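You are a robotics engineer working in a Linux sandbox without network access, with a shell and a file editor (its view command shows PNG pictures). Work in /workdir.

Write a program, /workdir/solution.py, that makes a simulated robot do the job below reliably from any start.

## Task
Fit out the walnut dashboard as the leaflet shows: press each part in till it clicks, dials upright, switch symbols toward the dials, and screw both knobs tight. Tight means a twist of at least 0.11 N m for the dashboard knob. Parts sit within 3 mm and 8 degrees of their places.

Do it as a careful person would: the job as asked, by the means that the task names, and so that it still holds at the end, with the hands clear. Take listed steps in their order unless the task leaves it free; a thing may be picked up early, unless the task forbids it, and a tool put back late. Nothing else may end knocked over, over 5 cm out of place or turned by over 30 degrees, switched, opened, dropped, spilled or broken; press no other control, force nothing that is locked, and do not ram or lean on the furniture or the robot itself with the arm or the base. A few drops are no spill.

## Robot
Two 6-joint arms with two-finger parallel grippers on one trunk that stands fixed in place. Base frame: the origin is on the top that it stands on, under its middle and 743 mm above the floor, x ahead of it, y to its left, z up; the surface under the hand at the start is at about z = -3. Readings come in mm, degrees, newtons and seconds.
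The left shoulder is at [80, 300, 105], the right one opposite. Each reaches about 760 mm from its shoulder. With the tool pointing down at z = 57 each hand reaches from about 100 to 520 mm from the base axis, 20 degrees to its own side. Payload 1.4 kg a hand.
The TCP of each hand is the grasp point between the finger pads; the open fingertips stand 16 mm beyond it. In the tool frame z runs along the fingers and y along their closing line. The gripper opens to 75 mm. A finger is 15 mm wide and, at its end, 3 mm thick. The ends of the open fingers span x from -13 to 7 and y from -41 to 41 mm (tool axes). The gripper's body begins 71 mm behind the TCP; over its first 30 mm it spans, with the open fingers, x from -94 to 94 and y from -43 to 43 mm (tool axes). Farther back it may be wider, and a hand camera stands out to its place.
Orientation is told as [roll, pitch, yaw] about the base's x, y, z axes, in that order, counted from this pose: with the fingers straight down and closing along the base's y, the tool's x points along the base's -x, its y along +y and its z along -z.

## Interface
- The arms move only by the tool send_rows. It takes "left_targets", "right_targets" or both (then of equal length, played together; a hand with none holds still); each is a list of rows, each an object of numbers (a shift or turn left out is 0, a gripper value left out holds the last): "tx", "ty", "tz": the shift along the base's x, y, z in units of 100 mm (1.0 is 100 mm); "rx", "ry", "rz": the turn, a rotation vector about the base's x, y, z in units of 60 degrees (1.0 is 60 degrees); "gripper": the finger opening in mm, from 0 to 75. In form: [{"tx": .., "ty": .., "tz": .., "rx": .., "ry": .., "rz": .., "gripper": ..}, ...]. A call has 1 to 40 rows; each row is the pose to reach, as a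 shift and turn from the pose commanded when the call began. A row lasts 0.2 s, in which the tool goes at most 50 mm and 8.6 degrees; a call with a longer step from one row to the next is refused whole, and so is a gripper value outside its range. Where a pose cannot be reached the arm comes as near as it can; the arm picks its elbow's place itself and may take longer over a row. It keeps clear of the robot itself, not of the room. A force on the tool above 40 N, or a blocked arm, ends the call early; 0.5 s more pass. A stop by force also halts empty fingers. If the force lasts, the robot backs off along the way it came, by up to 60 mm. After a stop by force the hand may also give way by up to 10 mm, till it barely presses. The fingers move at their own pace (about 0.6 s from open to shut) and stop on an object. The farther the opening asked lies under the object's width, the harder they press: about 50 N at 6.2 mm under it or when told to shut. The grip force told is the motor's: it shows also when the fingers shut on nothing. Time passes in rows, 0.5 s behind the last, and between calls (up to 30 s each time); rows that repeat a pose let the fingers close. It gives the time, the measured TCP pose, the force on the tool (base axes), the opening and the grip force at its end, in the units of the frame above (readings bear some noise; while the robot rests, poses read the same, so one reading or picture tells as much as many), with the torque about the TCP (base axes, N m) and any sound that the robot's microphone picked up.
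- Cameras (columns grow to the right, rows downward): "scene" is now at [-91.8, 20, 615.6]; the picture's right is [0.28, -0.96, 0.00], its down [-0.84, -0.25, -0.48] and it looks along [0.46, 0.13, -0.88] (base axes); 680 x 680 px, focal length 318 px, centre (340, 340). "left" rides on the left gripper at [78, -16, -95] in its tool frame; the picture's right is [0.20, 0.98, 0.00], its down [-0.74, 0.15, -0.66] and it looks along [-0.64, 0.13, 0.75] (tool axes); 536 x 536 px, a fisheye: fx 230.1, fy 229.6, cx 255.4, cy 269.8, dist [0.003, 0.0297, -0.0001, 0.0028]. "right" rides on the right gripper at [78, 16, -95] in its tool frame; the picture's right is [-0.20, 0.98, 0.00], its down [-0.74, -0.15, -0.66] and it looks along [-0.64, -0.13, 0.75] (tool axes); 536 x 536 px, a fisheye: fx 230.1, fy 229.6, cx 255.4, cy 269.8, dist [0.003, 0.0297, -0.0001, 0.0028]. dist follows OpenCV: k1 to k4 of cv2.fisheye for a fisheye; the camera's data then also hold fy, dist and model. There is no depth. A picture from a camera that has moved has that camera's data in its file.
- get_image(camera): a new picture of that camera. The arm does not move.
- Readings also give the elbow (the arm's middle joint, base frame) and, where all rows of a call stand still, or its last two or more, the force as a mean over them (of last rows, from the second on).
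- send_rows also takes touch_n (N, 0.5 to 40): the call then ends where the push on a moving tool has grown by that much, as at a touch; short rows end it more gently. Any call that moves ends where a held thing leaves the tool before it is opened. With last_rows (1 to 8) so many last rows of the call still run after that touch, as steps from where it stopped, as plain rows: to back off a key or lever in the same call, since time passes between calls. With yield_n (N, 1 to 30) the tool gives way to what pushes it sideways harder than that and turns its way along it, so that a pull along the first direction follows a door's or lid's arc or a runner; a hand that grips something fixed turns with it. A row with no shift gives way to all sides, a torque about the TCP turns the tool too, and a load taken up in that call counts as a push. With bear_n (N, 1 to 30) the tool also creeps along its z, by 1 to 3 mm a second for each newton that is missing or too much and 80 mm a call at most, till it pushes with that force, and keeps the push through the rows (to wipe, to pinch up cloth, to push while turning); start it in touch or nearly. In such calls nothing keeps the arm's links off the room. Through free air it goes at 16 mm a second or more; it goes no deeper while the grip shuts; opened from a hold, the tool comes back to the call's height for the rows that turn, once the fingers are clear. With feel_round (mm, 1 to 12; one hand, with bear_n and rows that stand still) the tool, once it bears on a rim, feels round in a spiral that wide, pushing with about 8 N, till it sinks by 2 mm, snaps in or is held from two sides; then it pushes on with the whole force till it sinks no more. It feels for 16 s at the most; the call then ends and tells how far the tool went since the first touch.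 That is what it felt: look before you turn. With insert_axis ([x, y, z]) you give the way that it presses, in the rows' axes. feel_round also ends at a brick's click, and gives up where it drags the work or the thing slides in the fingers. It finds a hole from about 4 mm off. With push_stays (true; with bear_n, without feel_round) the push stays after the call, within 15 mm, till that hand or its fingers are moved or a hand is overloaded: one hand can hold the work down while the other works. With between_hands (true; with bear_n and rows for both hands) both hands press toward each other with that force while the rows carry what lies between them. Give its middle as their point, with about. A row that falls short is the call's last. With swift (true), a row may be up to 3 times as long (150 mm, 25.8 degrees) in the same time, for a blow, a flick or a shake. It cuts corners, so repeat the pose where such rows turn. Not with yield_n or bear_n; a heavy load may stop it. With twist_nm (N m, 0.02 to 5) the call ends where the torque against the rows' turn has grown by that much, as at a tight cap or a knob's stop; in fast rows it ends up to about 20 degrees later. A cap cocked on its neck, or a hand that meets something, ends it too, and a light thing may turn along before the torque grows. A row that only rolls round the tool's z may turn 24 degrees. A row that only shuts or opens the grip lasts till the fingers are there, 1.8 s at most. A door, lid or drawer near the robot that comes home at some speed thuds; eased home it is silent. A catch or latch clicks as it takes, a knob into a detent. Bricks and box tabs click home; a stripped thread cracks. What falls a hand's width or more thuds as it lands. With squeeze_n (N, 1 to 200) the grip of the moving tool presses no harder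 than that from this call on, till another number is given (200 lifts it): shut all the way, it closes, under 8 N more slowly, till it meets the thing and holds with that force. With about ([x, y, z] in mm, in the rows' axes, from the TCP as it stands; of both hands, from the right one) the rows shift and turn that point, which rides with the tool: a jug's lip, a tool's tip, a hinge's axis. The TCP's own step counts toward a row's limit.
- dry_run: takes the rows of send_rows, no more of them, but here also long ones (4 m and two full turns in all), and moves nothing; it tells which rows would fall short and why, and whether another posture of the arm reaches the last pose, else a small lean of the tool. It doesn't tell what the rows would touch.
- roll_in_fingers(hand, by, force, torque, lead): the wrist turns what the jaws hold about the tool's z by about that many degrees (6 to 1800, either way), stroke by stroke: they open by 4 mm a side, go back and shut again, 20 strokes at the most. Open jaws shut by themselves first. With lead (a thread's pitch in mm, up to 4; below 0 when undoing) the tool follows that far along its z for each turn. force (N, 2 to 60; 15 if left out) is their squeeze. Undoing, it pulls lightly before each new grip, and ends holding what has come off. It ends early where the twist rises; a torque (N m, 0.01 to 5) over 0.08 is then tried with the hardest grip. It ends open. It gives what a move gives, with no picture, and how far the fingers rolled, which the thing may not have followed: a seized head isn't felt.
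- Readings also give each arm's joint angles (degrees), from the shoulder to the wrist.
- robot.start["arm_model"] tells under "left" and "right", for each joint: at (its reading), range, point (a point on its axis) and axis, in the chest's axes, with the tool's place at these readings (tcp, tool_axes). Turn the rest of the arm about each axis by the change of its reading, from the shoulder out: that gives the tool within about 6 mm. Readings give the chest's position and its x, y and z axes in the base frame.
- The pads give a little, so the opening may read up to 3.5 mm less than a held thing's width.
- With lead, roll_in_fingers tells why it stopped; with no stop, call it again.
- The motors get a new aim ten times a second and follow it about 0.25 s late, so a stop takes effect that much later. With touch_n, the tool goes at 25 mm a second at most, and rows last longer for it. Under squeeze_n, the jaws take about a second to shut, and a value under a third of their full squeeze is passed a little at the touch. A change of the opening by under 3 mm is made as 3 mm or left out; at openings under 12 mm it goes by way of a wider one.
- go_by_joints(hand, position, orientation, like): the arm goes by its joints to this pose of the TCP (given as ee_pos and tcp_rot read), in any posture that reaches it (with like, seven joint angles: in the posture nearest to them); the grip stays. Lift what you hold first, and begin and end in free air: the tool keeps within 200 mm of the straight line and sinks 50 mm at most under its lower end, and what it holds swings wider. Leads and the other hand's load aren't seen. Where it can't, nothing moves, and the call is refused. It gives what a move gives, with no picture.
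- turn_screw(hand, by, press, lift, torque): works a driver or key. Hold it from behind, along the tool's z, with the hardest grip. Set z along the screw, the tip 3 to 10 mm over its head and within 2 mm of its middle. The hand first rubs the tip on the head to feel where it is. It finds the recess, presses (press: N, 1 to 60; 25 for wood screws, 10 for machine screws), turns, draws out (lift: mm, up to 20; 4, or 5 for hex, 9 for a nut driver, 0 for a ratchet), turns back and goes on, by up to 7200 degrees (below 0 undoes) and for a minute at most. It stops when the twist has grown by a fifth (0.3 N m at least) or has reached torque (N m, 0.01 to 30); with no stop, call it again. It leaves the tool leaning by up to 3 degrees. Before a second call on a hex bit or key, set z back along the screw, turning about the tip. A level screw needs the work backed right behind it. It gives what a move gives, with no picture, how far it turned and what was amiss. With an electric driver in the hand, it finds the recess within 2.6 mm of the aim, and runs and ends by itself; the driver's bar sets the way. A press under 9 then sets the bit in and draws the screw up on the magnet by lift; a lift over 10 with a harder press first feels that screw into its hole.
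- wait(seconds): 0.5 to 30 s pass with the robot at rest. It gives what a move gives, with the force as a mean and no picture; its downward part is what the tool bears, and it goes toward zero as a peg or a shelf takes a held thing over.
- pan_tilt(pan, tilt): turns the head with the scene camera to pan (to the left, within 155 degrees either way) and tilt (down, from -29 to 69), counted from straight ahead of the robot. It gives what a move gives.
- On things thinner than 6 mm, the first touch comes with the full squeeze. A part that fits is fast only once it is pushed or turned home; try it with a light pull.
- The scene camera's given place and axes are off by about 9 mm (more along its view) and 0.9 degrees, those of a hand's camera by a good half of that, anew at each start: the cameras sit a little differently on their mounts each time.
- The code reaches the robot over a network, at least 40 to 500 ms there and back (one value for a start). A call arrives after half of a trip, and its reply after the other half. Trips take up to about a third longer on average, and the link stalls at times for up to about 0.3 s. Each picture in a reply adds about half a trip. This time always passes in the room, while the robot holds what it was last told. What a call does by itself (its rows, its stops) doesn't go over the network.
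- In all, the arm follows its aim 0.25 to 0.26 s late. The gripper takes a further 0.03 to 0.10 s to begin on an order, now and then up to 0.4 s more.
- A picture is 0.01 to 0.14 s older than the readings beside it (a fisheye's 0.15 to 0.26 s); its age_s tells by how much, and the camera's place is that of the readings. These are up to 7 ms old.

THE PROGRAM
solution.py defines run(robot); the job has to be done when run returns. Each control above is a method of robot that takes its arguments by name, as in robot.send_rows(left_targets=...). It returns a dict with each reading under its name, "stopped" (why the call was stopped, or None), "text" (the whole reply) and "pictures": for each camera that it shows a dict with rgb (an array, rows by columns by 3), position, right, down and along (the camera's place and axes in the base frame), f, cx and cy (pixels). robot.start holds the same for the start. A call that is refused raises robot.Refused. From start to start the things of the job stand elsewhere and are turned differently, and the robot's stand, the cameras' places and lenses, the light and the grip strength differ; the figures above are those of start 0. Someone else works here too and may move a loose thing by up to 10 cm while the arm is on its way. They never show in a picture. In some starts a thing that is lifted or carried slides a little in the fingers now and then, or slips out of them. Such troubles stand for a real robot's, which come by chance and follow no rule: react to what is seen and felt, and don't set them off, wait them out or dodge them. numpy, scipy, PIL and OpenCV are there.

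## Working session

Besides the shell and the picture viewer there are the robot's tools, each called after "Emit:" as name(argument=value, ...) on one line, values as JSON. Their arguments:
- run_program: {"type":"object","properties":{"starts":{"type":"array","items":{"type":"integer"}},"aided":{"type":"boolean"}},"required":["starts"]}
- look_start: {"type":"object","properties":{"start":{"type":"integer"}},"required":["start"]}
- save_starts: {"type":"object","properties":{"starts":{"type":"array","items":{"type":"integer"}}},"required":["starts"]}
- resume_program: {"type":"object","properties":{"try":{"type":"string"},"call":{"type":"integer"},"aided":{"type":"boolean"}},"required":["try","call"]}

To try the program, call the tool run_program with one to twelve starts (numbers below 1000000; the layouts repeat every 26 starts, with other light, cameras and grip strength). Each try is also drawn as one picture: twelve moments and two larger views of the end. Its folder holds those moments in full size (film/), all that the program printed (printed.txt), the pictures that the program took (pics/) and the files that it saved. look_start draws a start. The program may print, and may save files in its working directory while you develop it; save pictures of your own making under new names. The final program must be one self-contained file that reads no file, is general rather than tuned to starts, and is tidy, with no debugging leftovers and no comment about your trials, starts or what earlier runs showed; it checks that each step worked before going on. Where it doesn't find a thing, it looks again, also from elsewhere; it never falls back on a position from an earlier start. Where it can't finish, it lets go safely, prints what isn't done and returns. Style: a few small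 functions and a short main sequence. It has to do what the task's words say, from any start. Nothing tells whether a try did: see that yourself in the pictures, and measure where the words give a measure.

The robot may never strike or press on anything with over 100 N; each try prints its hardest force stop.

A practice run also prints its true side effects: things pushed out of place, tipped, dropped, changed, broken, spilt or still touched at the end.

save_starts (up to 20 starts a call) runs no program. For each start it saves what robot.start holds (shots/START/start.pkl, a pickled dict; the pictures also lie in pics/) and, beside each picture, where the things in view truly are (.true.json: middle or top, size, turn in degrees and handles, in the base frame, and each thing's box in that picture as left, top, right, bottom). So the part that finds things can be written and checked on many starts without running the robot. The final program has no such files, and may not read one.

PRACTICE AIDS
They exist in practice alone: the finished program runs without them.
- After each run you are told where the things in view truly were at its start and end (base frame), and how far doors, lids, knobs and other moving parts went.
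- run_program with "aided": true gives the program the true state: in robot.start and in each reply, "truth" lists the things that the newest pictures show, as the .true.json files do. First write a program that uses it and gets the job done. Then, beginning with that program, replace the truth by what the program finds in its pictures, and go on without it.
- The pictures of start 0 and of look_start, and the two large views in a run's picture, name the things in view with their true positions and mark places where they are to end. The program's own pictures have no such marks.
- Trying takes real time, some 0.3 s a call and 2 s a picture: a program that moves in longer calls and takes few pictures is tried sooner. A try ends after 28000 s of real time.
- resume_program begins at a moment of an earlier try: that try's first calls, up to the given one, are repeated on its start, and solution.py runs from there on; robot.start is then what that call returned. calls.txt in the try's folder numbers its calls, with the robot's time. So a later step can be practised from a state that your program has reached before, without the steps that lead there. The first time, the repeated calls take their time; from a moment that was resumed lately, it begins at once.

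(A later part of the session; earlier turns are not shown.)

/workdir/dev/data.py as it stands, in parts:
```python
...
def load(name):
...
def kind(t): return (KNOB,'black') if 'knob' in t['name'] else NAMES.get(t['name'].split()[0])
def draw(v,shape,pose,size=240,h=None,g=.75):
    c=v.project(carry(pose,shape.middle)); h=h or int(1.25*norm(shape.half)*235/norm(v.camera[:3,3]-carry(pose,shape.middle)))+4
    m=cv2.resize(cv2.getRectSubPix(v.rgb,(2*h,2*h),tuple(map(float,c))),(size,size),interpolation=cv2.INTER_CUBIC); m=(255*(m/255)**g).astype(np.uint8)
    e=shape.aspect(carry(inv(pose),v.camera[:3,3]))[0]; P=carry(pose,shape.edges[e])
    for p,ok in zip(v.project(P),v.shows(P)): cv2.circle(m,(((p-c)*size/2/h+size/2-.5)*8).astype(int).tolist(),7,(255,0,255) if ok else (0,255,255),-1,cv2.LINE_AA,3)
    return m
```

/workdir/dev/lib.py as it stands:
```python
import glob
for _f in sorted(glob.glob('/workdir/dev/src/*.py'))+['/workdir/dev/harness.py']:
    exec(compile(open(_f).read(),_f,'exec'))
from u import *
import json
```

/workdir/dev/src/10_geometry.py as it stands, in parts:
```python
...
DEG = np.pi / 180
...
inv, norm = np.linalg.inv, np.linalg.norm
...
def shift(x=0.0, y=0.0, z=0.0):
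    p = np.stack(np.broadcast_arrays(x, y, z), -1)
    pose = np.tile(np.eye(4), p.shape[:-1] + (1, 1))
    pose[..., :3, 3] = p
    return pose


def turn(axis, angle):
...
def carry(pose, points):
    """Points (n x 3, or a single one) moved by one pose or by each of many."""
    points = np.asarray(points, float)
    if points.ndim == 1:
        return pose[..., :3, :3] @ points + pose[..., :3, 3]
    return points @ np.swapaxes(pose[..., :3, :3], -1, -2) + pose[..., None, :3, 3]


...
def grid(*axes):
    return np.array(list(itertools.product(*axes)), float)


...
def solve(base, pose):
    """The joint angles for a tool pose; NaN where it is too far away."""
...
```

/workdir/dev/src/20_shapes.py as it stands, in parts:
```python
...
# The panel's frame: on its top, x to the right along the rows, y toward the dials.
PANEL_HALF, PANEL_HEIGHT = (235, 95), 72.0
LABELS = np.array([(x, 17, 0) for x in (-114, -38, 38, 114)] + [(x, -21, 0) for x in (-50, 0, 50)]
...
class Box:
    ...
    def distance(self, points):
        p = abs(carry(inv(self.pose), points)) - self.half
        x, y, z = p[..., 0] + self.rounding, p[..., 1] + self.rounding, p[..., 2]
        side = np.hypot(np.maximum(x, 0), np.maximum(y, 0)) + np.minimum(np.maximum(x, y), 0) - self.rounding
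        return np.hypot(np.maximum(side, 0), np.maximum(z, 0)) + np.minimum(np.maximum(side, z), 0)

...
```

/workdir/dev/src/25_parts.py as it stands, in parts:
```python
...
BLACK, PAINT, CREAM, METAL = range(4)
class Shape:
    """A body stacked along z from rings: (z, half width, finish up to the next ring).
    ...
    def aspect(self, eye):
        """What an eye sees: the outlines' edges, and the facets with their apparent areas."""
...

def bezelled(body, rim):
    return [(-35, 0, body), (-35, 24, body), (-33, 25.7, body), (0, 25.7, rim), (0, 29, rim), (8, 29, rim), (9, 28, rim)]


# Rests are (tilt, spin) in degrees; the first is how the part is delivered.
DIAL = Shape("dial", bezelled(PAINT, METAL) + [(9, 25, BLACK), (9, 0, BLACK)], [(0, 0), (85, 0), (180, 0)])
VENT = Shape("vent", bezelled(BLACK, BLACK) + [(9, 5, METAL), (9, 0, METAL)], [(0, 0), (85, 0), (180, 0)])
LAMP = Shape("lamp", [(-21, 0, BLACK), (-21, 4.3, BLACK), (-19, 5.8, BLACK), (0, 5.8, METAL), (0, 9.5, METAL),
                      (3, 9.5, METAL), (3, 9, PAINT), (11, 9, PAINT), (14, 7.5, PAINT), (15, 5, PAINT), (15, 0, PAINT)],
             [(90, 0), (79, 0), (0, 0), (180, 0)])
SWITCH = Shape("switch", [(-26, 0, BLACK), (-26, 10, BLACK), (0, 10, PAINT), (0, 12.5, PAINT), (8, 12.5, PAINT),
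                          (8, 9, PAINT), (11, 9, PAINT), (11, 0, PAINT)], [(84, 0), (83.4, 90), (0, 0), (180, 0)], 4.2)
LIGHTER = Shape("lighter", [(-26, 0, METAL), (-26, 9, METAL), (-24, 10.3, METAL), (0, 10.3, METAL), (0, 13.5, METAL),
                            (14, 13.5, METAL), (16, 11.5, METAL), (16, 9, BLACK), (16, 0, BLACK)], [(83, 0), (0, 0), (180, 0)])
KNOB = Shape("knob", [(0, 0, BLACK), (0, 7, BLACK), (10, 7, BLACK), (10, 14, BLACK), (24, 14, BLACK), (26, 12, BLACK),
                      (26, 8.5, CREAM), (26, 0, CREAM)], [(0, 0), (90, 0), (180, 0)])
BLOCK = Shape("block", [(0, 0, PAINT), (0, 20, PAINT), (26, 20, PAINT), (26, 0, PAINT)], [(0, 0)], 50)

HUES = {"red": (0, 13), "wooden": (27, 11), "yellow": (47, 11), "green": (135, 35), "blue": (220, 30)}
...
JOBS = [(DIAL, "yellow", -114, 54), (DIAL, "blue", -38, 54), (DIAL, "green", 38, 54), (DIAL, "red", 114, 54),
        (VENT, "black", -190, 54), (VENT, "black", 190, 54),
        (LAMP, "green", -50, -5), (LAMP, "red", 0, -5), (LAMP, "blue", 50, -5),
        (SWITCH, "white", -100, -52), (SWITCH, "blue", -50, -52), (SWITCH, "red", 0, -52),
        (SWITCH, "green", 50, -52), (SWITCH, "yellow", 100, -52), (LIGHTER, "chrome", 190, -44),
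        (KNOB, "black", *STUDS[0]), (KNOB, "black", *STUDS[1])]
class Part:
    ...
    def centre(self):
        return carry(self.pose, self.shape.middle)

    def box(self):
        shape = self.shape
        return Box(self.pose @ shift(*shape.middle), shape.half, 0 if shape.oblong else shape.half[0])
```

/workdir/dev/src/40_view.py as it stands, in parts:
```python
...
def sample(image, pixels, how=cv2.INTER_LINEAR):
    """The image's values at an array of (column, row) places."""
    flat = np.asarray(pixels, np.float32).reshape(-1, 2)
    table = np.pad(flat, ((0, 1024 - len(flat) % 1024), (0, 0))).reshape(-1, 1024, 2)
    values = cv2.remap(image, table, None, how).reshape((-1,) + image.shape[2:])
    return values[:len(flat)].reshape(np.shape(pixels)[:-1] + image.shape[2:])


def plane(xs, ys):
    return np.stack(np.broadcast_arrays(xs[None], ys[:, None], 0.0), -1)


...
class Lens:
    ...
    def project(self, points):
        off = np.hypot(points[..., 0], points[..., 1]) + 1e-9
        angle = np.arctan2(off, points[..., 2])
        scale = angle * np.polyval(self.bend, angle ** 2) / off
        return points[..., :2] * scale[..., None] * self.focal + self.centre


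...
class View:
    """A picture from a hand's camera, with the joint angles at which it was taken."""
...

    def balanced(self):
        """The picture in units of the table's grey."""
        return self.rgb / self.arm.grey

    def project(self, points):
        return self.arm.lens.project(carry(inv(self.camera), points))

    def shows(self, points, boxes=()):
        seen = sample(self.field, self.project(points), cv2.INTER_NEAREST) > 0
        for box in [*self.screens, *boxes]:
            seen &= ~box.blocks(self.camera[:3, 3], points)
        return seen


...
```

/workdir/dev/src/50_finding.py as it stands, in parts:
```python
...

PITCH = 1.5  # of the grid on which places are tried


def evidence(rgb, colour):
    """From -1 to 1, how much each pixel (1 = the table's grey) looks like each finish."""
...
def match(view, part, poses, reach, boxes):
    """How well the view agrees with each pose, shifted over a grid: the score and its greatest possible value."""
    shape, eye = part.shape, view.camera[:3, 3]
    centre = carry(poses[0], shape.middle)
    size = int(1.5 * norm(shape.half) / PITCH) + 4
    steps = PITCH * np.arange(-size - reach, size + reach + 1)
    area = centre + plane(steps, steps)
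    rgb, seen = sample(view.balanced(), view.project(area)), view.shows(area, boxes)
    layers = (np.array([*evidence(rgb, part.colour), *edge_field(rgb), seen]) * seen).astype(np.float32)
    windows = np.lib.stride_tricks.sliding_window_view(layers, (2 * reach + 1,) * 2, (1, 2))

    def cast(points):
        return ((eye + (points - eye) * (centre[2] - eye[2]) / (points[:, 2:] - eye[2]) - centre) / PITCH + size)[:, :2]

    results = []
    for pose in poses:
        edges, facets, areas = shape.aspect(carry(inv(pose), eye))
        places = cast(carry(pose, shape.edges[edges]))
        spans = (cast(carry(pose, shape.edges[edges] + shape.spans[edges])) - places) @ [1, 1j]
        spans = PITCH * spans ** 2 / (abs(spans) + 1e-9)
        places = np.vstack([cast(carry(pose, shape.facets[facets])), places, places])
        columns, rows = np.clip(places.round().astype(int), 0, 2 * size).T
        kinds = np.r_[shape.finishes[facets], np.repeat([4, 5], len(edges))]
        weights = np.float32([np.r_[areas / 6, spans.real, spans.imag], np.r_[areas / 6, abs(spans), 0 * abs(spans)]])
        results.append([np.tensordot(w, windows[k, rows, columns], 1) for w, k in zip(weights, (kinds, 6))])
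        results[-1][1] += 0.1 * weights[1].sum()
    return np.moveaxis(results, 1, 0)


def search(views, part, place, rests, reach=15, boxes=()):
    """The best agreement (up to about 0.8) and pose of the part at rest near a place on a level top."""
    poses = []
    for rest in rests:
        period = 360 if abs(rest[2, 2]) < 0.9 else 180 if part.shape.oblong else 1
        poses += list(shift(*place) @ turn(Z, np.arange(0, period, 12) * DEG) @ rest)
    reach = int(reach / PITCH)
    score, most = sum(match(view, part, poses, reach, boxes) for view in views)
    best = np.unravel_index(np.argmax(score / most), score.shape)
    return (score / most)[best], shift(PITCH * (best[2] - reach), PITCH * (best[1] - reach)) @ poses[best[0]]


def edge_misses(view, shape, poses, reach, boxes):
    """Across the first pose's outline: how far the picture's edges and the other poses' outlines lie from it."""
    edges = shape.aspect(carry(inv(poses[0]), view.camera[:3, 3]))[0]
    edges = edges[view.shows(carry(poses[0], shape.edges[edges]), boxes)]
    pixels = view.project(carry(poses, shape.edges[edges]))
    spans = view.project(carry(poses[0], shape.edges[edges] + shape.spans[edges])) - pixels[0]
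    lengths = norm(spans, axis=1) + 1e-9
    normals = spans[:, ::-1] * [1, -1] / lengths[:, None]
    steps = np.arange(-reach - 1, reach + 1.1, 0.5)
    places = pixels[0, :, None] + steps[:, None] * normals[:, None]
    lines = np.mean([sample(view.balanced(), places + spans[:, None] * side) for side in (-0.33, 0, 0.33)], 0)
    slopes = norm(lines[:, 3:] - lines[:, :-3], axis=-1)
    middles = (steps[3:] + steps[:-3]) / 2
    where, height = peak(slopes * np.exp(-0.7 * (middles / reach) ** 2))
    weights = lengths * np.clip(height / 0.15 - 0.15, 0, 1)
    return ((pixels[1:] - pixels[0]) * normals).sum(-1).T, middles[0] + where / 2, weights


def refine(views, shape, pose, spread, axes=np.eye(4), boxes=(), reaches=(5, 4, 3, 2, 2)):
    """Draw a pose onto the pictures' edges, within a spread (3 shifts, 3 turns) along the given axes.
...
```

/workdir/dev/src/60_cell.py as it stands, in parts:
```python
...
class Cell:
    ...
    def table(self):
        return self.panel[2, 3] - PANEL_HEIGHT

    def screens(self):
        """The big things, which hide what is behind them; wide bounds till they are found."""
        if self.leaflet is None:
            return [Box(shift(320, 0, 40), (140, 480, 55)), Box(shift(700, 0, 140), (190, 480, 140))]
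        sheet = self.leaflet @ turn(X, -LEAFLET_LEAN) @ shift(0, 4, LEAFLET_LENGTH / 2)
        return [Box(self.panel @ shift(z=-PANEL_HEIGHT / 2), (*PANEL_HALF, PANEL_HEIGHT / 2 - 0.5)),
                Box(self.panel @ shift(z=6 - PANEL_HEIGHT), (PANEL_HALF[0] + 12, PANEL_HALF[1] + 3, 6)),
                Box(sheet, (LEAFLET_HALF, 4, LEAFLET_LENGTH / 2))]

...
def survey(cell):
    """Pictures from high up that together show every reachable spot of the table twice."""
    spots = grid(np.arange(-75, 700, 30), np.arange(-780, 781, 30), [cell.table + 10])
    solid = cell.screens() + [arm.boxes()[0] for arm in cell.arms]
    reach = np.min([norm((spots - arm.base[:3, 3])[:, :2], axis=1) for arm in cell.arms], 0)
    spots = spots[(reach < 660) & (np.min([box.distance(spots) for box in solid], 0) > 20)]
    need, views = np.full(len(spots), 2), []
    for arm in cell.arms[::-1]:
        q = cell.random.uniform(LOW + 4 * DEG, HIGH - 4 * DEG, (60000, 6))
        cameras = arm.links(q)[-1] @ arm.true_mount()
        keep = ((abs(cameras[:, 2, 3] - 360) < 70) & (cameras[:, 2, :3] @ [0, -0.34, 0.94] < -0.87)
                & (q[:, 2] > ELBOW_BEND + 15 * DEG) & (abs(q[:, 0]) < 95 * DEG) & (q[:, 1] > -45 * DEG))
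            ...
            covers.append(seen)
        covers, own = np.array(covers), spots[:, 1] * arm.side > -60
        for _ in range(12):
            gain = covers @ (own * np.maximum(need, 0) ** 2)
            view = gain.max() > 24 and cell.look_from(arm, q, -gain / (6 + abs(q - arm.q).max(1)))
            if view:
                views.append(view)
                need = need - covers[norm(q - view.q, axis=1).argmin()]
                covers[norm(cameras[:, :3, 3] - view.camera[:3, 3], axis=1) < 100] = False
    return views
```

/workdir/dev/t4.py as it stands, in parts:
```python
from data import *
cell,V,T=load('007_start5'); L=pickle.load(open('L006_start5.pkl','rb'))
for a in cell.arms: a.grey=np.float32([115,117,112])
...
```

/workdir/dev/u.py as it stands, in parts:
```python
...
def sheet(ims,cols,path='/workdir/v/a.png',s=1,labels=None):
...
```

View /workdir/v/a.png

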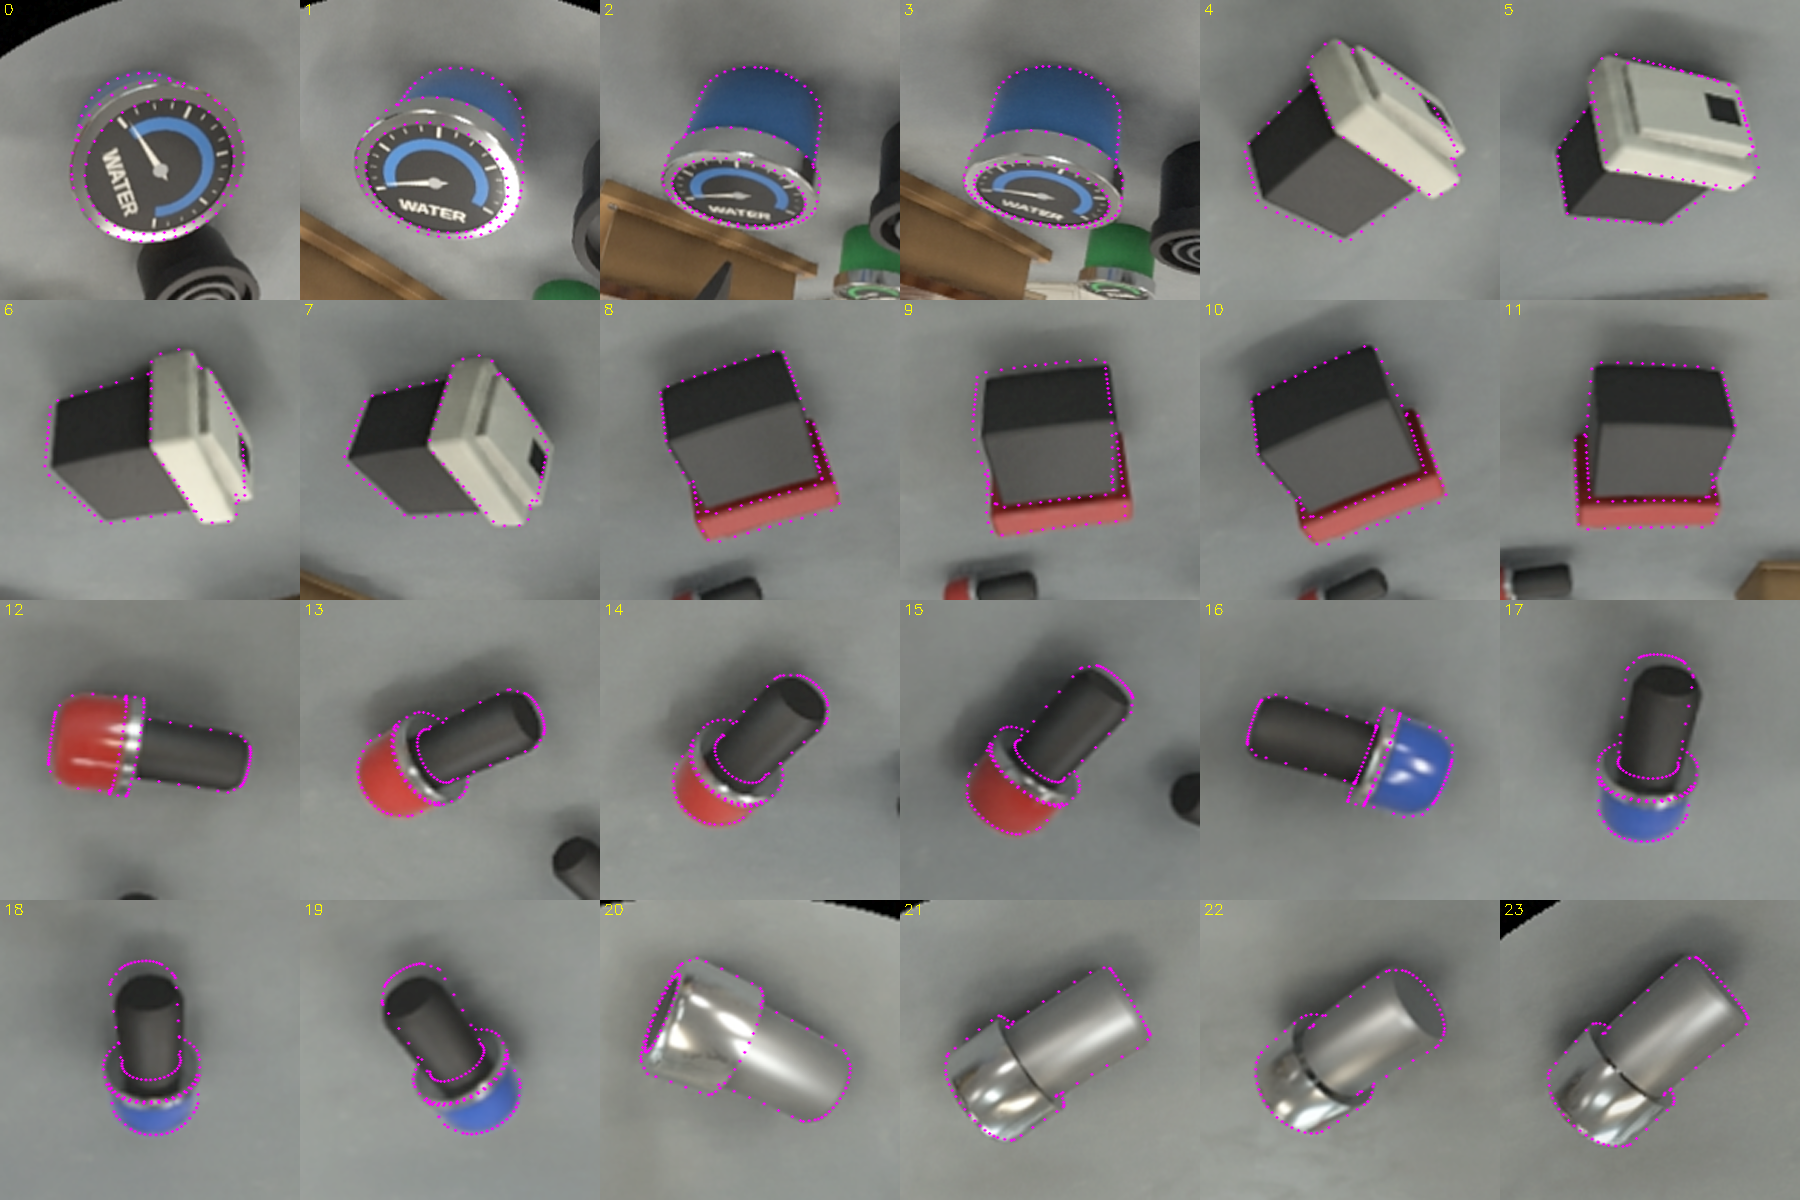

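```bash
cd /workdir/dev && ls src && cat > t5.py <<'EOF'
from data import *
cell,V,T=load('007_start5'); L=pickle.load(open('L006_start5.pkl','rb'))
for a in cell.arms: a.grey=np.float32([115,117,112])
def fitdims(idx,make,x0,names):
    items=[]
    for i in idx:
        l=L[i]; a=cell.arms[l['hand']=='right']; v=View(a,l['rgb'],[]); v.camera=l['Ct']; b=v.balanced(); v.balanced=lambda b=b:b
        t=l['tag']; p=Part(*kind(t)); s,P=search([v],p,[*t['centre'][:2],-2],p.shape.rests[:1],5); items.append([v,P])
    x=np.array(x0,float)
    for it in range(5):
        S=make(x); Ss=[make(x+1e-3*e) for e in np.eye(len(x))]; A=[];B=[];W=[]
        for k,item in enumerate(items):
            v,P0=item[:2]; P,sh=refine([v],S,P0,np.array([2,2,.3,.01,.01,.2])); item[2:]=[P,sh]
            e=S.aspect(carry(inv(P),v.camera[:3,3]))[0]; e=e[v.shows(carry(P,S.edges[e]))]
            c=carry(P,S.middle)
            J,m,w=edge_misses(v,S,np.array([P,shift(.01)@P,shift(0,.01)@P,shift(*c)@turn(Z,.001)@shift(*-c)@P]),3,())
            px=v.project(carry(P,S.edges[e])); sp=v.project(carry(P,S.edges[e]+S.spans[e]))-px; n=sp[:,::-1]*[1,-1]/(norm(sp,axis=1)[:,None]+1e-9)
            D=np.array([((v.project(carry(P,s.edges[e]))-px)*n).sum(1)/1e-3 for s in Ss]).T
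            Jk=np.zeros((len(m),3*len(items))); Jk[:,3*k:3*k+3]=J*100; A.append(np.c_[D,Jk]);B.append(m);W.append(w)
        A,B,W=map(np.concatenate,(A,B,W)); pr=np.r_[[3]*len(x),[.01]*(3*len(items))]; d=np.zeros(len(pr))
        for _ in range(5):
            w=W/(1+(B-A@d)**2); d=np.linalg.solve((A.T*w)@A+np.diag(pr),(A.T*w)@B-pr*np.r_[x-x0,[0]*(3*len(items))])
        x+=d[:len(x)]
    print(dict(zip(names.split(),x.round(2).tolist())),np.array([i[3] for i in items]))
    return [draw(i[0],S,i[2],300) for i in items]
o=fitdims(range(30,39),lambda x:Shape('s',[(-x[0],0,BLACK),(-x[0],x[1],BLACK),(0,x[2],PAINT),(0,x[3],PAINT),(x[4],x[3],PAINT),(x[4],x[5],PAINT),(x[6],x[5],PAINT),(x[6],0,PAINT)],[(84,0)],x[7]),[26.1,10,10,12.5,7.9,9,11,4.2],'len r0 r1 rf hf rr hr obl')[:8]
o+=fitdims(range(39,49),lambda x:Shape('l',[(-x[0],0,BLACK),(-x[0],x[1],BLACK),(-x[0]+2,x[2],BLACK),(0,x[2],METAL),(0,x[3],METAL),(x[4],x[3],METAL),(x[4],x[5],PAINT),(x[6]-4.1,x[8],PAINT),(x[6]-1,x[7],PAINT),(x[6],5,PAINT),(x[6],0,PAINT)],[(90,0)]),[21,4.3,5.8,9.5,3,9,15,7.5,9],'len r0 r1 rc hc rl top rt rl2')[:6]
o+=fitdims(range(49,54),lambda x:Shape('l',[(-x[0],0,METAL),(-x[0],x[1],METAL),(-x[0]+2,x[2],METAL),(0,x[2],METAL),(0,x[3],METAL),(x[4]-2,x[3],METAL),(x[4],x[5],METAL),(x[4],x[6],BLACK),(x[4],0,BLACK)],[(83,0)]),[26.1,9,10.3,13.5,16,11.5,9],'len r0 r1 rh top rt rb')[:5]
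o+=fitdims(range(10,15),lambda x:Shape('l',[(-x[0],0,PAINT),(-x[0],x[1],PAINT),(-x[0]+2,x[2],PAINT),(0,x[2],METAL),(0,x[3],METAL),(x[4]-1.1,x[3],METAL),(x[4],x[3]-1,METAL),(x[4],x[5],BLACK),(x[4],0,BLACK)],[(0,0)]),[35,24.1,25.7,29,9,25],'len r0 r1 rh top rb')
sheet(o,6)
EOF
python t5.py
```

```text
10_geometry.py
20_shapes.py
25_parts.py
30_arm.py
40_view.py
50_finding.py
60_cell.py
{'len': 24.87, 'r0': 9.5, 'r1': 9.8, 'rf': 12.41, 'hf': 7.35, 'rr': 8.89, 'hr': 11.6, 'obl': 4.21} [0.92 0.8  0.84 0.9  0.89 0.87 0.84 0.84 0.82]
{'len': 20.96, 'r0': 5.0, 'r1': 5.95, 'rc': 9.31, 'hc': 1.34, 'rl': 8.97, 'top': 13.83, 'rt': 7.41, 'rl2': 8.63} [0.95 0.84 0.83 0.93 0.96 0.38 0.84 0.9  0.8  0.9 ]
{'len': 25.34, 'r0': 9.6, 'r1': 10.43, 'rh': 13.18, 'top': 16.11, 'rt': 11.72, 'rb': 9.48} [0.82 0.76 0.47 0.73 0.89]
{'len': 34.25, 'r0': 24.02, 'r1': 25.68, 'rh': 28.78, 'top': 9.33, 'rb': 24.19} [0.93 0.93 0.98 0.92 0.97]
```

View /workdir/v/a.png

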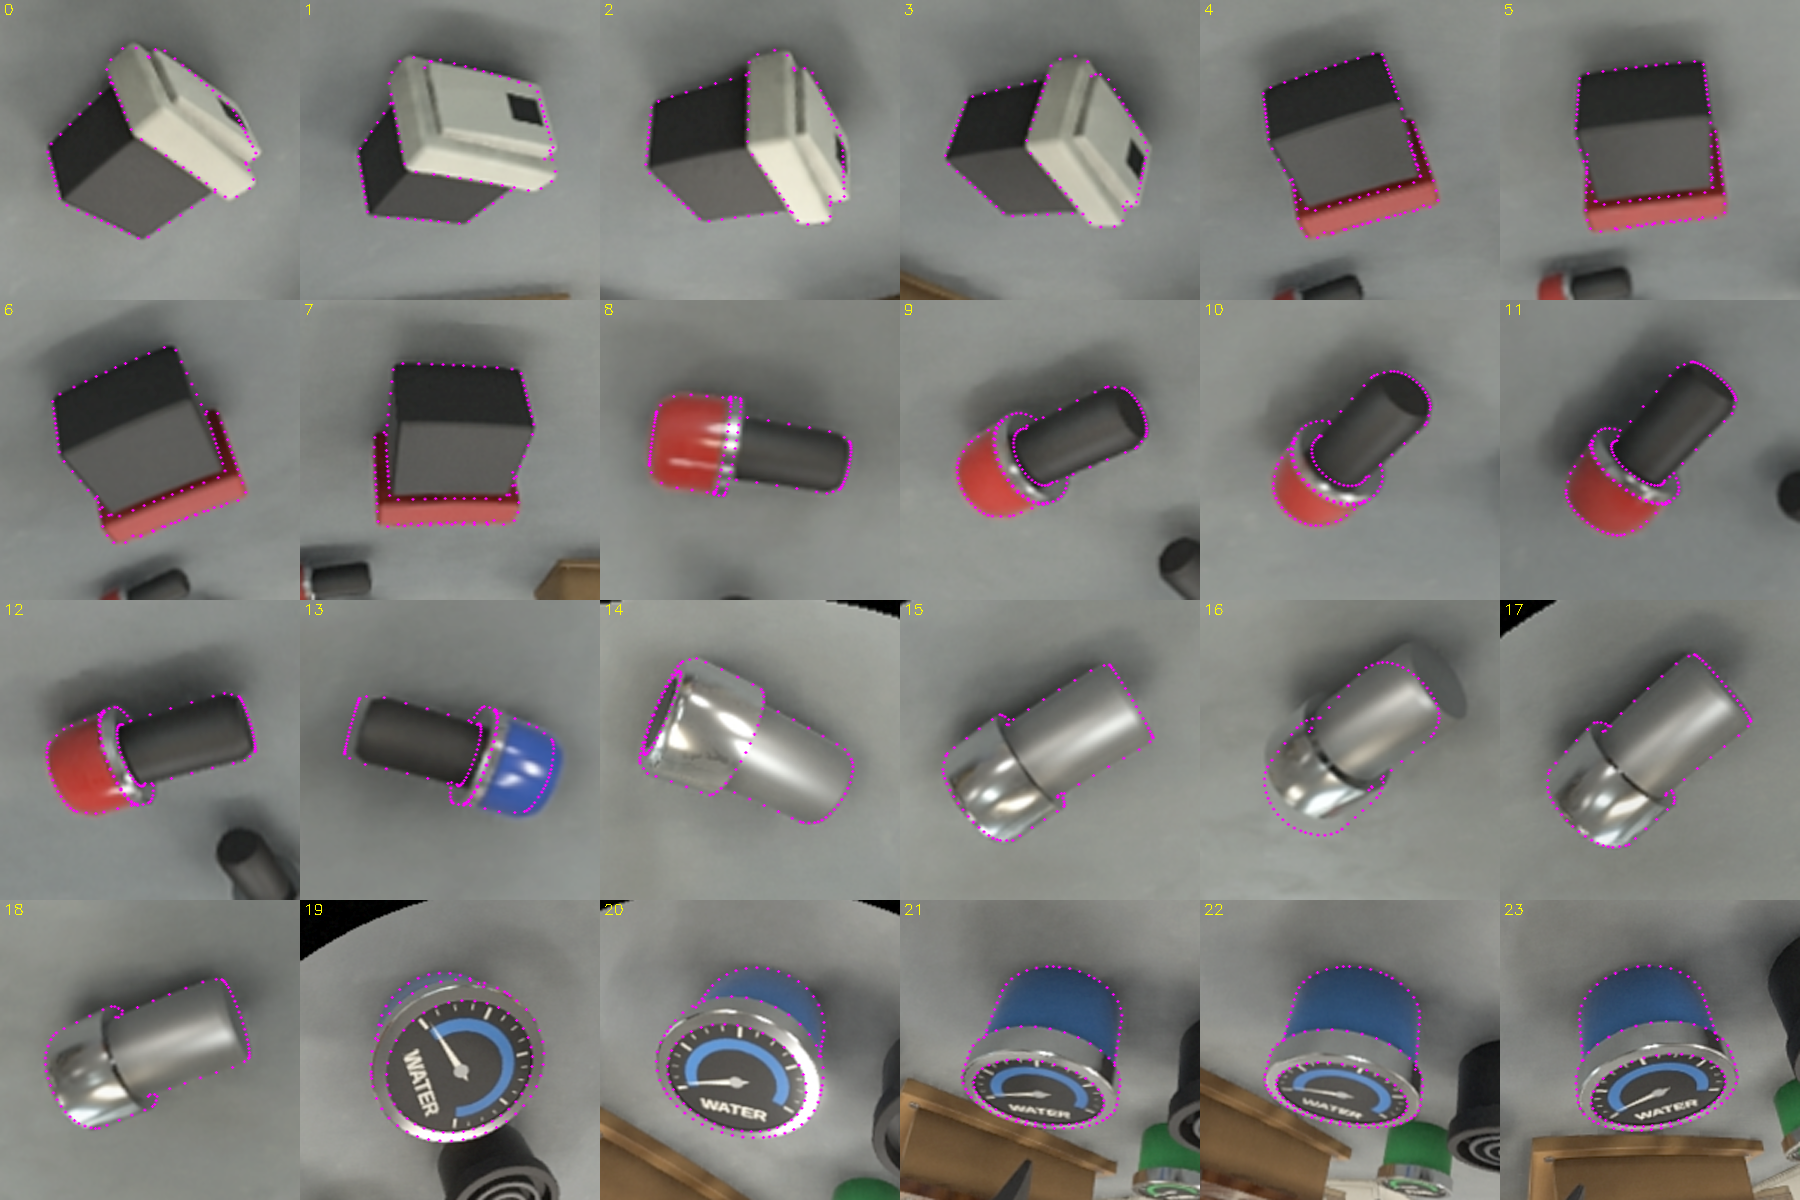

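```bash
cd /workdir/dev && python - <<'EOF'
p='src/25_parts.py'; s=open(p).read()
a=s.index('def bezelled'); b=s.index('KNOB = ')
s=s[:a]+'''def bezelled(body, rim):
    return [(-34, 0, body), (-34, 24, body), (-32, 25.7, body), (0, 25.7, rim), (0, 29, rim), (8.5, 29, rim), (9.5, 28, rim)]


# Rests are (tilt, spin) in degrees; the first is how the part is delivered.
DIAL = Shape("dial", bezelled(PAINT, METAL) + [(9.5, 24.3, BLACK), (9.5, 0, BLACK)], [(0, 0), (85, 0), (180, 0)])
VENT = Shape("vent", bezelled(BLACK, BLACK) + [(9.5, 5, METAL), (9.5, 0, METAL)], [(0, 0), (85, 0), (180, 0)])
LAMP = Shape("lamp", [(-21.5, 0, BLACK), (-21.5, 4.7, BLACK), (-19.5, 5.9, BLACK), (0, 5.9, METAL), (0, 9.4, METAL),
                      (2.5, 9.4, METAL), (2.5, 9, PAINT), (10, 8.7, PAINT), (13, 7.5, PAINT), (14.2, 5, PAINT),
                      (14.2, 0, PAINT)], [(90, 0), (79, 0), (0, 0), (180, 0)])
SWITCH = Shape("switch", [(-25, 0, BLACK), (-25, 9.6, BLACK), (0, 9.8, PAINT), (0, 12.5, PAINT), (7.5, 12.5, PAINT),
                          (7.5, 9, PAINT), (11.6, 9, PAINT), (11.6, 0, PAINT)],
               [(84, 0), (83, 90), (0, 0), (180, 0)], oblong=4.2)
LIGHTER = Shape("lighter", [(-25.7, 0, METAL), (-25.7, 9.5, METAL), (-24, 10.4, METAL), (0, 10.4, METAL),
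                            (0, 13.3, METAL), (14, 13.3, METAL), (16, 11.7, METAL), (16, 9.5, BLACK), (16, 0, BLACK)],
                [(83, 0), (0, 0), (180, 0)])
'''+s[b:]
open(p,'w').write(s)
p='src/40_view.py'; s=open(p).read()
s=s.replace('''    def balanced(self):
        """The picture in units of the table's grey."""
        return self.rgb / self.arm.grey
''','''    def colours(self, pixels):
        """In units of the table's grey."""
        return sample(self.rgb, pixels) / self.arm.grey
''')
open(p,'w').write(s)
p='src/50_finding.py'; s=open(p).read()
s=s.replace("sample(view.balanced(), view.project(area)), view.shows(area, boxes)","view.colours(view.project(area)), view.shows(area, boxes)\n    rgb /= np.clip(np.percentile(np.r_[rgb[seen, 1], 1], 65), 0.65, 1.3)")
s=s.replace("sample(view.balanced(), places + spans[:, None] * side)","view.colours(places + spans[:, None] * side)")
a=s.index('def search('); b=s.index('def edge_misses')
s=s[:a]+s[b:]+'''def search(views, part, place, rests, reach, boxes=()):
    """The likeliest poses of the part at rest near a place on a level top, each with its agreement (0 to 1)."""
    poses = []
    for rest in rests:
        period = 360 if abs(rest[2, 2]) < 0.9 else 180 if part.shape.oblong else 1
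        poses += list(shift(*place) @ turn(Z, np.arange(0, period, 12) * DEG) @ rest)
    reach = int(reach / PITCH)
    score, most = sum(match(view, part, poses, reach, boxes) for view in views)
    score /= most
    tops = np.argwhere(score == ndimage.maximum_filter(score, 3))
    tops = tops[np.argsort(-score[tuple(tops.T)])[:4]]
    return [(score[i, y, x], shift(PITCH * (x - reach), PITCH * (y - reach)) @ poses[i]) for i, y, x in tops]


def locate(views, part, place, rests, reach, boxes=()):
    """The agreement (0 to 1) and exact pose of the part near a place."""
    fits = []
    for score, rough in search(views, part, place, rests, reach, boxes):
        for slide in (0, -2, 2) if abs(rough[2, 2]) < 0.9 else [0]:
            pose, share = refine(views, part.shape, shift(*slide * rough[:2, 2]) @ rough, RESTING, boxes=boxes)
            fits.append((0.7 * score + 0.3 * share, pose))
    return max(fits, key=lambda fit: fit[0])


def standing_out(views, area):
    """The places of an area of the table that are not bare in the views."""
    total, count = 0, 0.3
    for view in views:
        rgb = view.rgb / view.arm.grey
        value = rgb.mean(-1)
        odd = np.clip(np.maximum(np.maximum(np.ptp(rgb, axis=-1) / 0.2 - 0.6, (0.6 - value) / 0.15),
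                                 cv2.morphologyEx(value, cv2.MORPH_GRADIENT, np.ones((3, 3))) / 0.2 - 0.6), 0, 1)
        weight = view.shows(area) * (400 / norm(area - view.camera[:3, 3], axis=-1)) ** 4
        total, count = total + weight * sample(odd, view.project(area)), count + weight
    odd = cv2.GaussianBlur((total / count) ** 2, (0, 0), 2.2)
    return area[(odd > 0.12) & (odd == ndimage.maximum_filter(odd, 7))]


def spot_parts(views, parts, area, known):
    """Set the poses of those of the parts that the views show on an area of the table."""
    finds = []
    for place in standing_out(views, area + [0, 0, 10]):
        near = sorted((view for view in views if view.shows(place)), key=lambda view: norm(view.camera[:3, 3] - place))
        if not near or any(part.box().distance(place) < 0 for part in known):
            continue
        patch = near[0].colours(near[0].project(place + plane(*[np.arange(-30, 30, PITCH)] * 2)))
        for part in {part.name: part for part in parts}.values():
            if part.colour not in HUES or (evidence(patch, part.colour)[PAINT] > 0).sum() > 10:
                rests = part.shape.rests if known else part.shape.rests[:1]
                reach = 12 + 0.6 * part.shape.half[1]
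                finds.append((*locate(near[:3], part, place - [0, 0, 10], rests, reach), part.name))
    known = list(known)
    for score, pose, name in sorted(finds, key=lambda find: -find[0]):
        part = next((part for part in parts if part.name == name and part not in known), None)
        if part and score > 0.35 and all(other.box().distance(carry(pose, part.shape.middle)) > 5 for other in known):
            part.pose = pose
            known.append(part)
    return finds


'''
s=s.replace("places are tried\n","places are tried\nRESTING = np.array([3, 3, 0, 0, 0, 0.2])  # the spread of a pose on a level top\n")
open(p,'w').write(s)
p='src/60_cell.py'; s=open(p).read()
s=s.replace('''    def screens(self):''','''    def bench(self, step):
        """A grid over the table round the dashboard."""
        return carry(self.panel @ shift(z=-PANEL_HEIGHT), plane(*(np.arange(-half, half + 1, step) for half in BENCH_HALF)))

    def screens(self):''')
s=s.replace("    spots = grid(np.arange(-75, 700, 30), np.arange(-780, 781, 30), [cell.table + 10])\n","    spots = cell.bench(30).reshape(-1, 3) + [0, 0, 10]\n")
s=s.replace('''< 100] = False
    return views''','''< 100] = False
        greys = [sample(view.rgb, view.project(spots[view.shows(spots)])) for view in views if view.arm is arm]
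        arm.grey = np.median(np.vstack(greys), 0).astype(np.float32)
    return views''')
open(p,'w').write(s)
p='src/20_shapes.py'; s=open(p).read()
s=s.replace("PANEL_HALF, PANEL_HEIGHT = (235, 95), 72.0","PANEL_HALF, PANEL_HEIGHT, BENCH_HALF = (235, 95), 72.0, (585, 360)")
open(p,'w').write(s)
p='data.py'; s=open(p).read()
s=s.replace("    T={}\n","""    spots=cell.bench(30).reshape(-1,3)
    for arm in cell.arms: arm.grey=np.median(np.vstack([sample(v.rgb,v.project(spots[v.shows(spots)])) for v in V['survey'] if v.arm is arm]),0).astype(np.float32)
    T={}
""")
open(p,'w').write(s)
EOF
cat > t6.py <<'EOF'
from data import *
o=[];lab=[]
for n in sys.argv[1:]:
    cell,V,T=load(n); t0=time.time()
    parts=[Part(*j) for j in JOBS]+[Part(BLOCK,'wooden')]
    F=spot_parts(V['survey'],parts,cell.bench(4),[]); out=[]; E=[]
    T=[t for t in T if kind(t)]
    off=np.median([min((p.centre()-t['centre'] for t in T),key=norm) for p in parts if p.pose is not None],0)
    for p in parts:
        C=[np.array(t['centre'])+off for t in T if kind(t)==(p.shape,p.colour)]
        if p.pose is None: out.append(p.name+' MISSING'); continue
        C=C or [p.centre()]
        err=lambda P:min(norm(carry(P,p.shape.middle)-c) for c in C)
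        sc=[f[0] for f in F if f[1] is p.pose][0]; bad=max([f[0] for f in F if f[2]==p.name and err(f[1])>25] or [0]); riv=max([f[0] for f in F if f[2]!=p.name and norm(f[1][:2,3]-p.centre()[:2])<30] or [0])
        E.append(err(p.pose))
        if sc<.5 or max(bad,riv)>sc-.12 or E[-1]>3:
            out.append(f'{p.name} {sc:.2f}/{bad:.2f}/{riv:.2f} e{E[-1]:.0f}')
            v=min((v for v in V['survey'] if v.shows(p.centre())),key=lambda v:norm(v.camera[:3,3]-p.centre())); o.append(draw(v,p.shape,p.pose,180)); lab.append(n[9:]+p.name)
    print(n,len(F),f'{time.time()-t0:.0f}s',off,np.median(E).round(1),'; '.join(out))
if o: sheet(o[:60],10,labels=lab)
EOF
python t6.py 007_start0 007_start5 007_start10 007_start11
```

```text
Traceback (most recent call last):
  File "/workdir/dev/t6.py", line 18, in <module>
    v=min((v for v in V['survey'] if v.shows(p.centre())),key=lambda v:norm(v.camera[:3,3]-p.centre())); o.append(draw(v,p.shape,p.pose,180)); lab.append(n[9:]+p.name)
ValueError: min() iterable argument is empty
```

View /workdir/v/a.png

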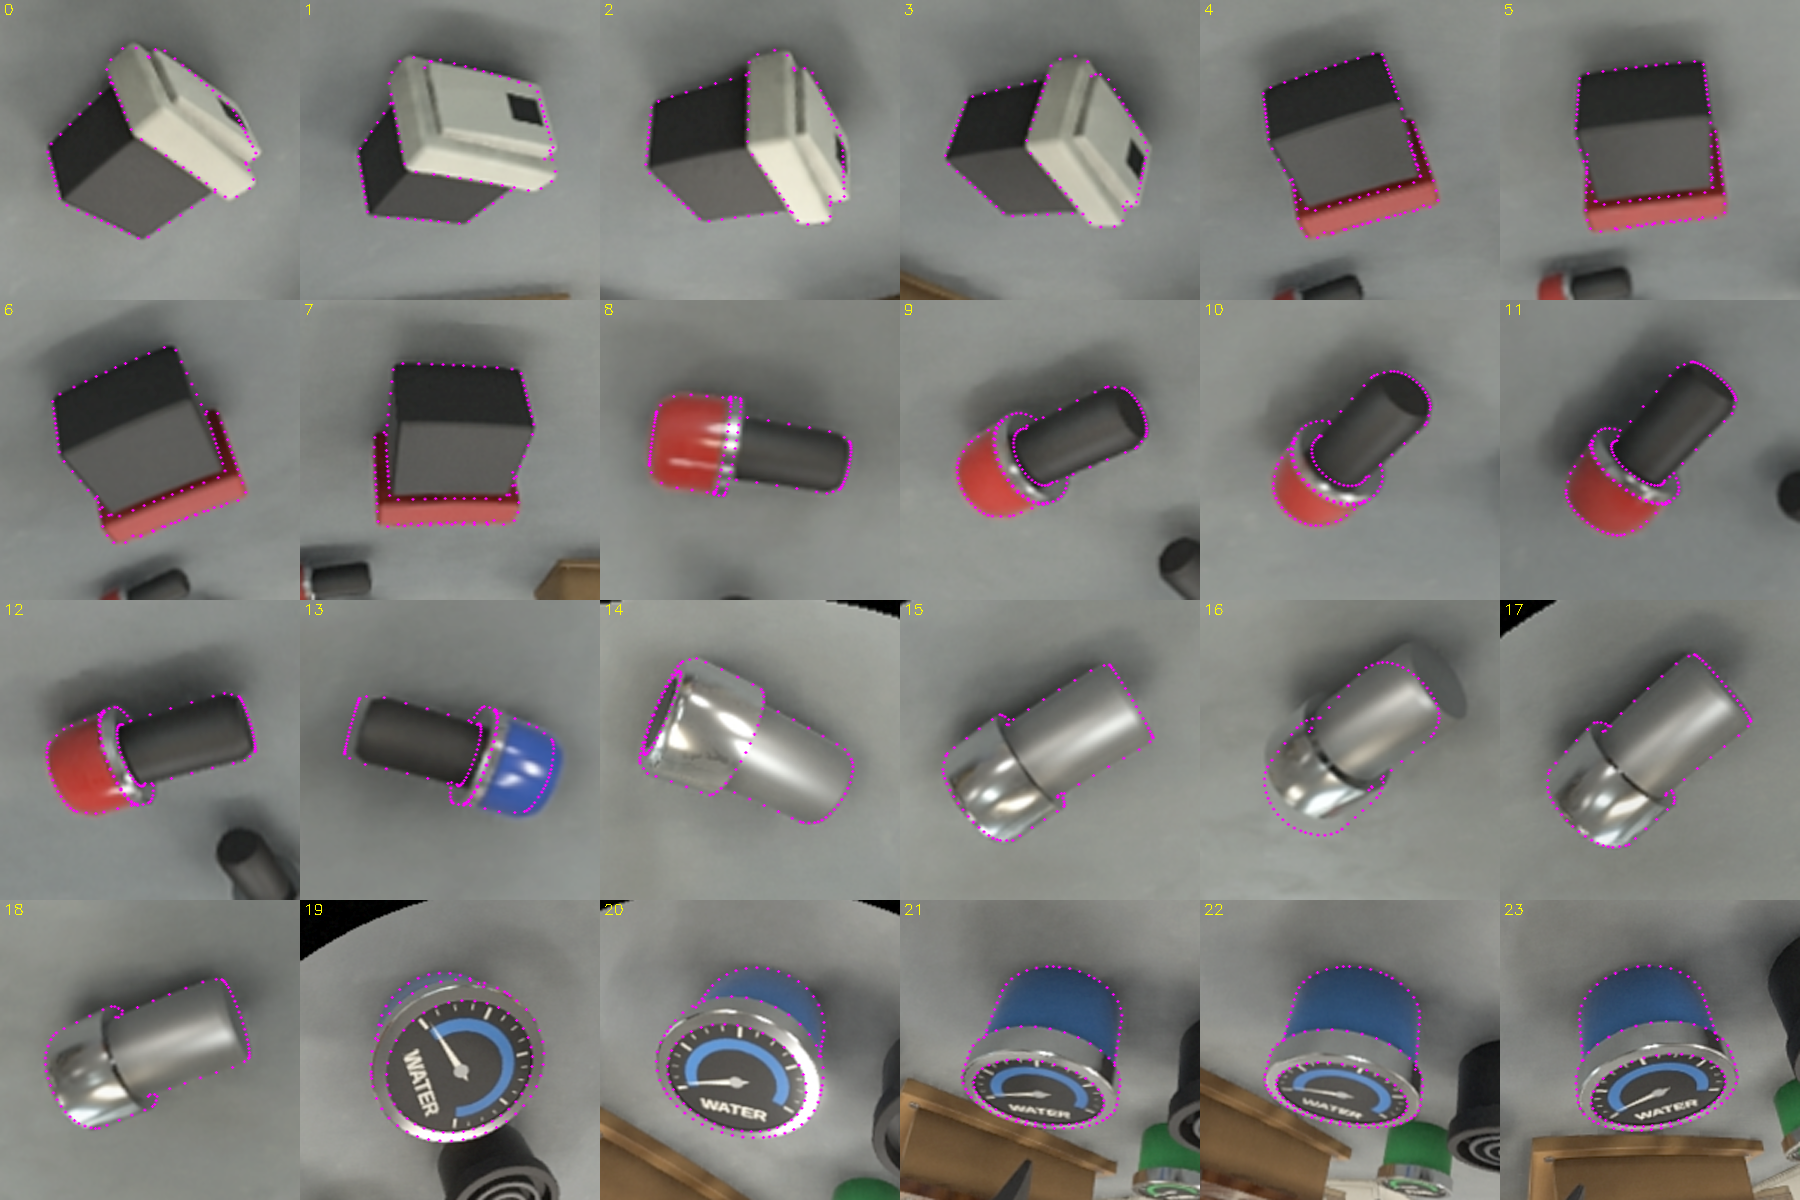

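```bash
cd /workdir/dev && sed -i "s/v=min((v for v in V\['survey'\] if v.shows(p.centre())),key=lambda v:norm(v.camera\[:3,3\]-p.centre()))/v=min(V['survey'],key=lambda v:norm(v.camera[:3,3]-p.centre())-1000*v.shows(p.centre()))/" t6.py && python t6.py 007_start0 007_start5 007_start10 007_start11
```

```text
007_start0 209 50s [-12.15  -1.87   2.27] 2.6 yellow dial 0.45/0.11/0.34 e5; blue dial 0.47/0.08/0.36 e5; green dial 0.52/0.08/0.40 e4; red dial 0.47/0.11/0.38 e3; black vent 0.81/0.52/0.51 e5; white switch 0.59/0.56/0.44 e1; blue switch 0.53/0.31/0.43 e4; red switch 0.52/0.24/0.46 e2; green switch 0.63/0.23/0.56 e1; chrome lighter 0.51/0.51/0.46 e498; black knob 0.62/0.51/0.37 e2
007_start5 235 56s [ 4.89  2.57 -0.21] 3.3 yellow dial 0.42/0.08/0.37 e7; blue dial 0.53/0.12/0.38 e8; green dial 0.50/0.13/0.37 e9; red dial 0.51/0.09/0.33 e6; black vent 0.74/0.45/0.40 e8; black vent 0.73/0.45/0.41 e9; blue switch 0.66/0.24/0.47 e4; green switch 0.65/0.24/0.56 e2; yellow switch 0.71/0.37/0.50 e5; chrome lighter 0.58/0.58/0.43 e494; wooden block 0.73/0.66/0.05 e0
007_start10 215 48s [-0.33 -1.38  1.  ] 1.6 yellow dial 0.51/0.09/0.42 e1; blue dial 0.49/0.08/0.36 e2; green dial 0.43/0.14/0.49 e2; red dial 0.48/0.13/0.34 e1; black vent 0.80/0.52/0.44 e3; white switch 0.64/0.58/0.42 e3; green switch 0.71/0.16/0.58 e3; chrome lighter 0.54/0.54/0.45 e367; wooden block 0.67/0.62/0.00 e0
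007_start11 182 40s [ 1.61 -1.57  0.14] 1.1 yellow dial 0.46/0.07/0.33 e2; blue dial 0.45/0.12/0.35 e1; green dial 0.48/0.12/0.34 e1; red dial 0.44/0.10/0.41 e3; green lamp 0.56/0.44/0.29 e1; blue lamp MISSING; white switch 0.59/0.54/0.28 e1; chrome lighter 0.59/0.48/0.22 e0; black knob 0.70/0.66/0.43 e2; black knob 0.66/0.66/0.48 e578; wooden block 0.74/0.70/0.14 e0
```

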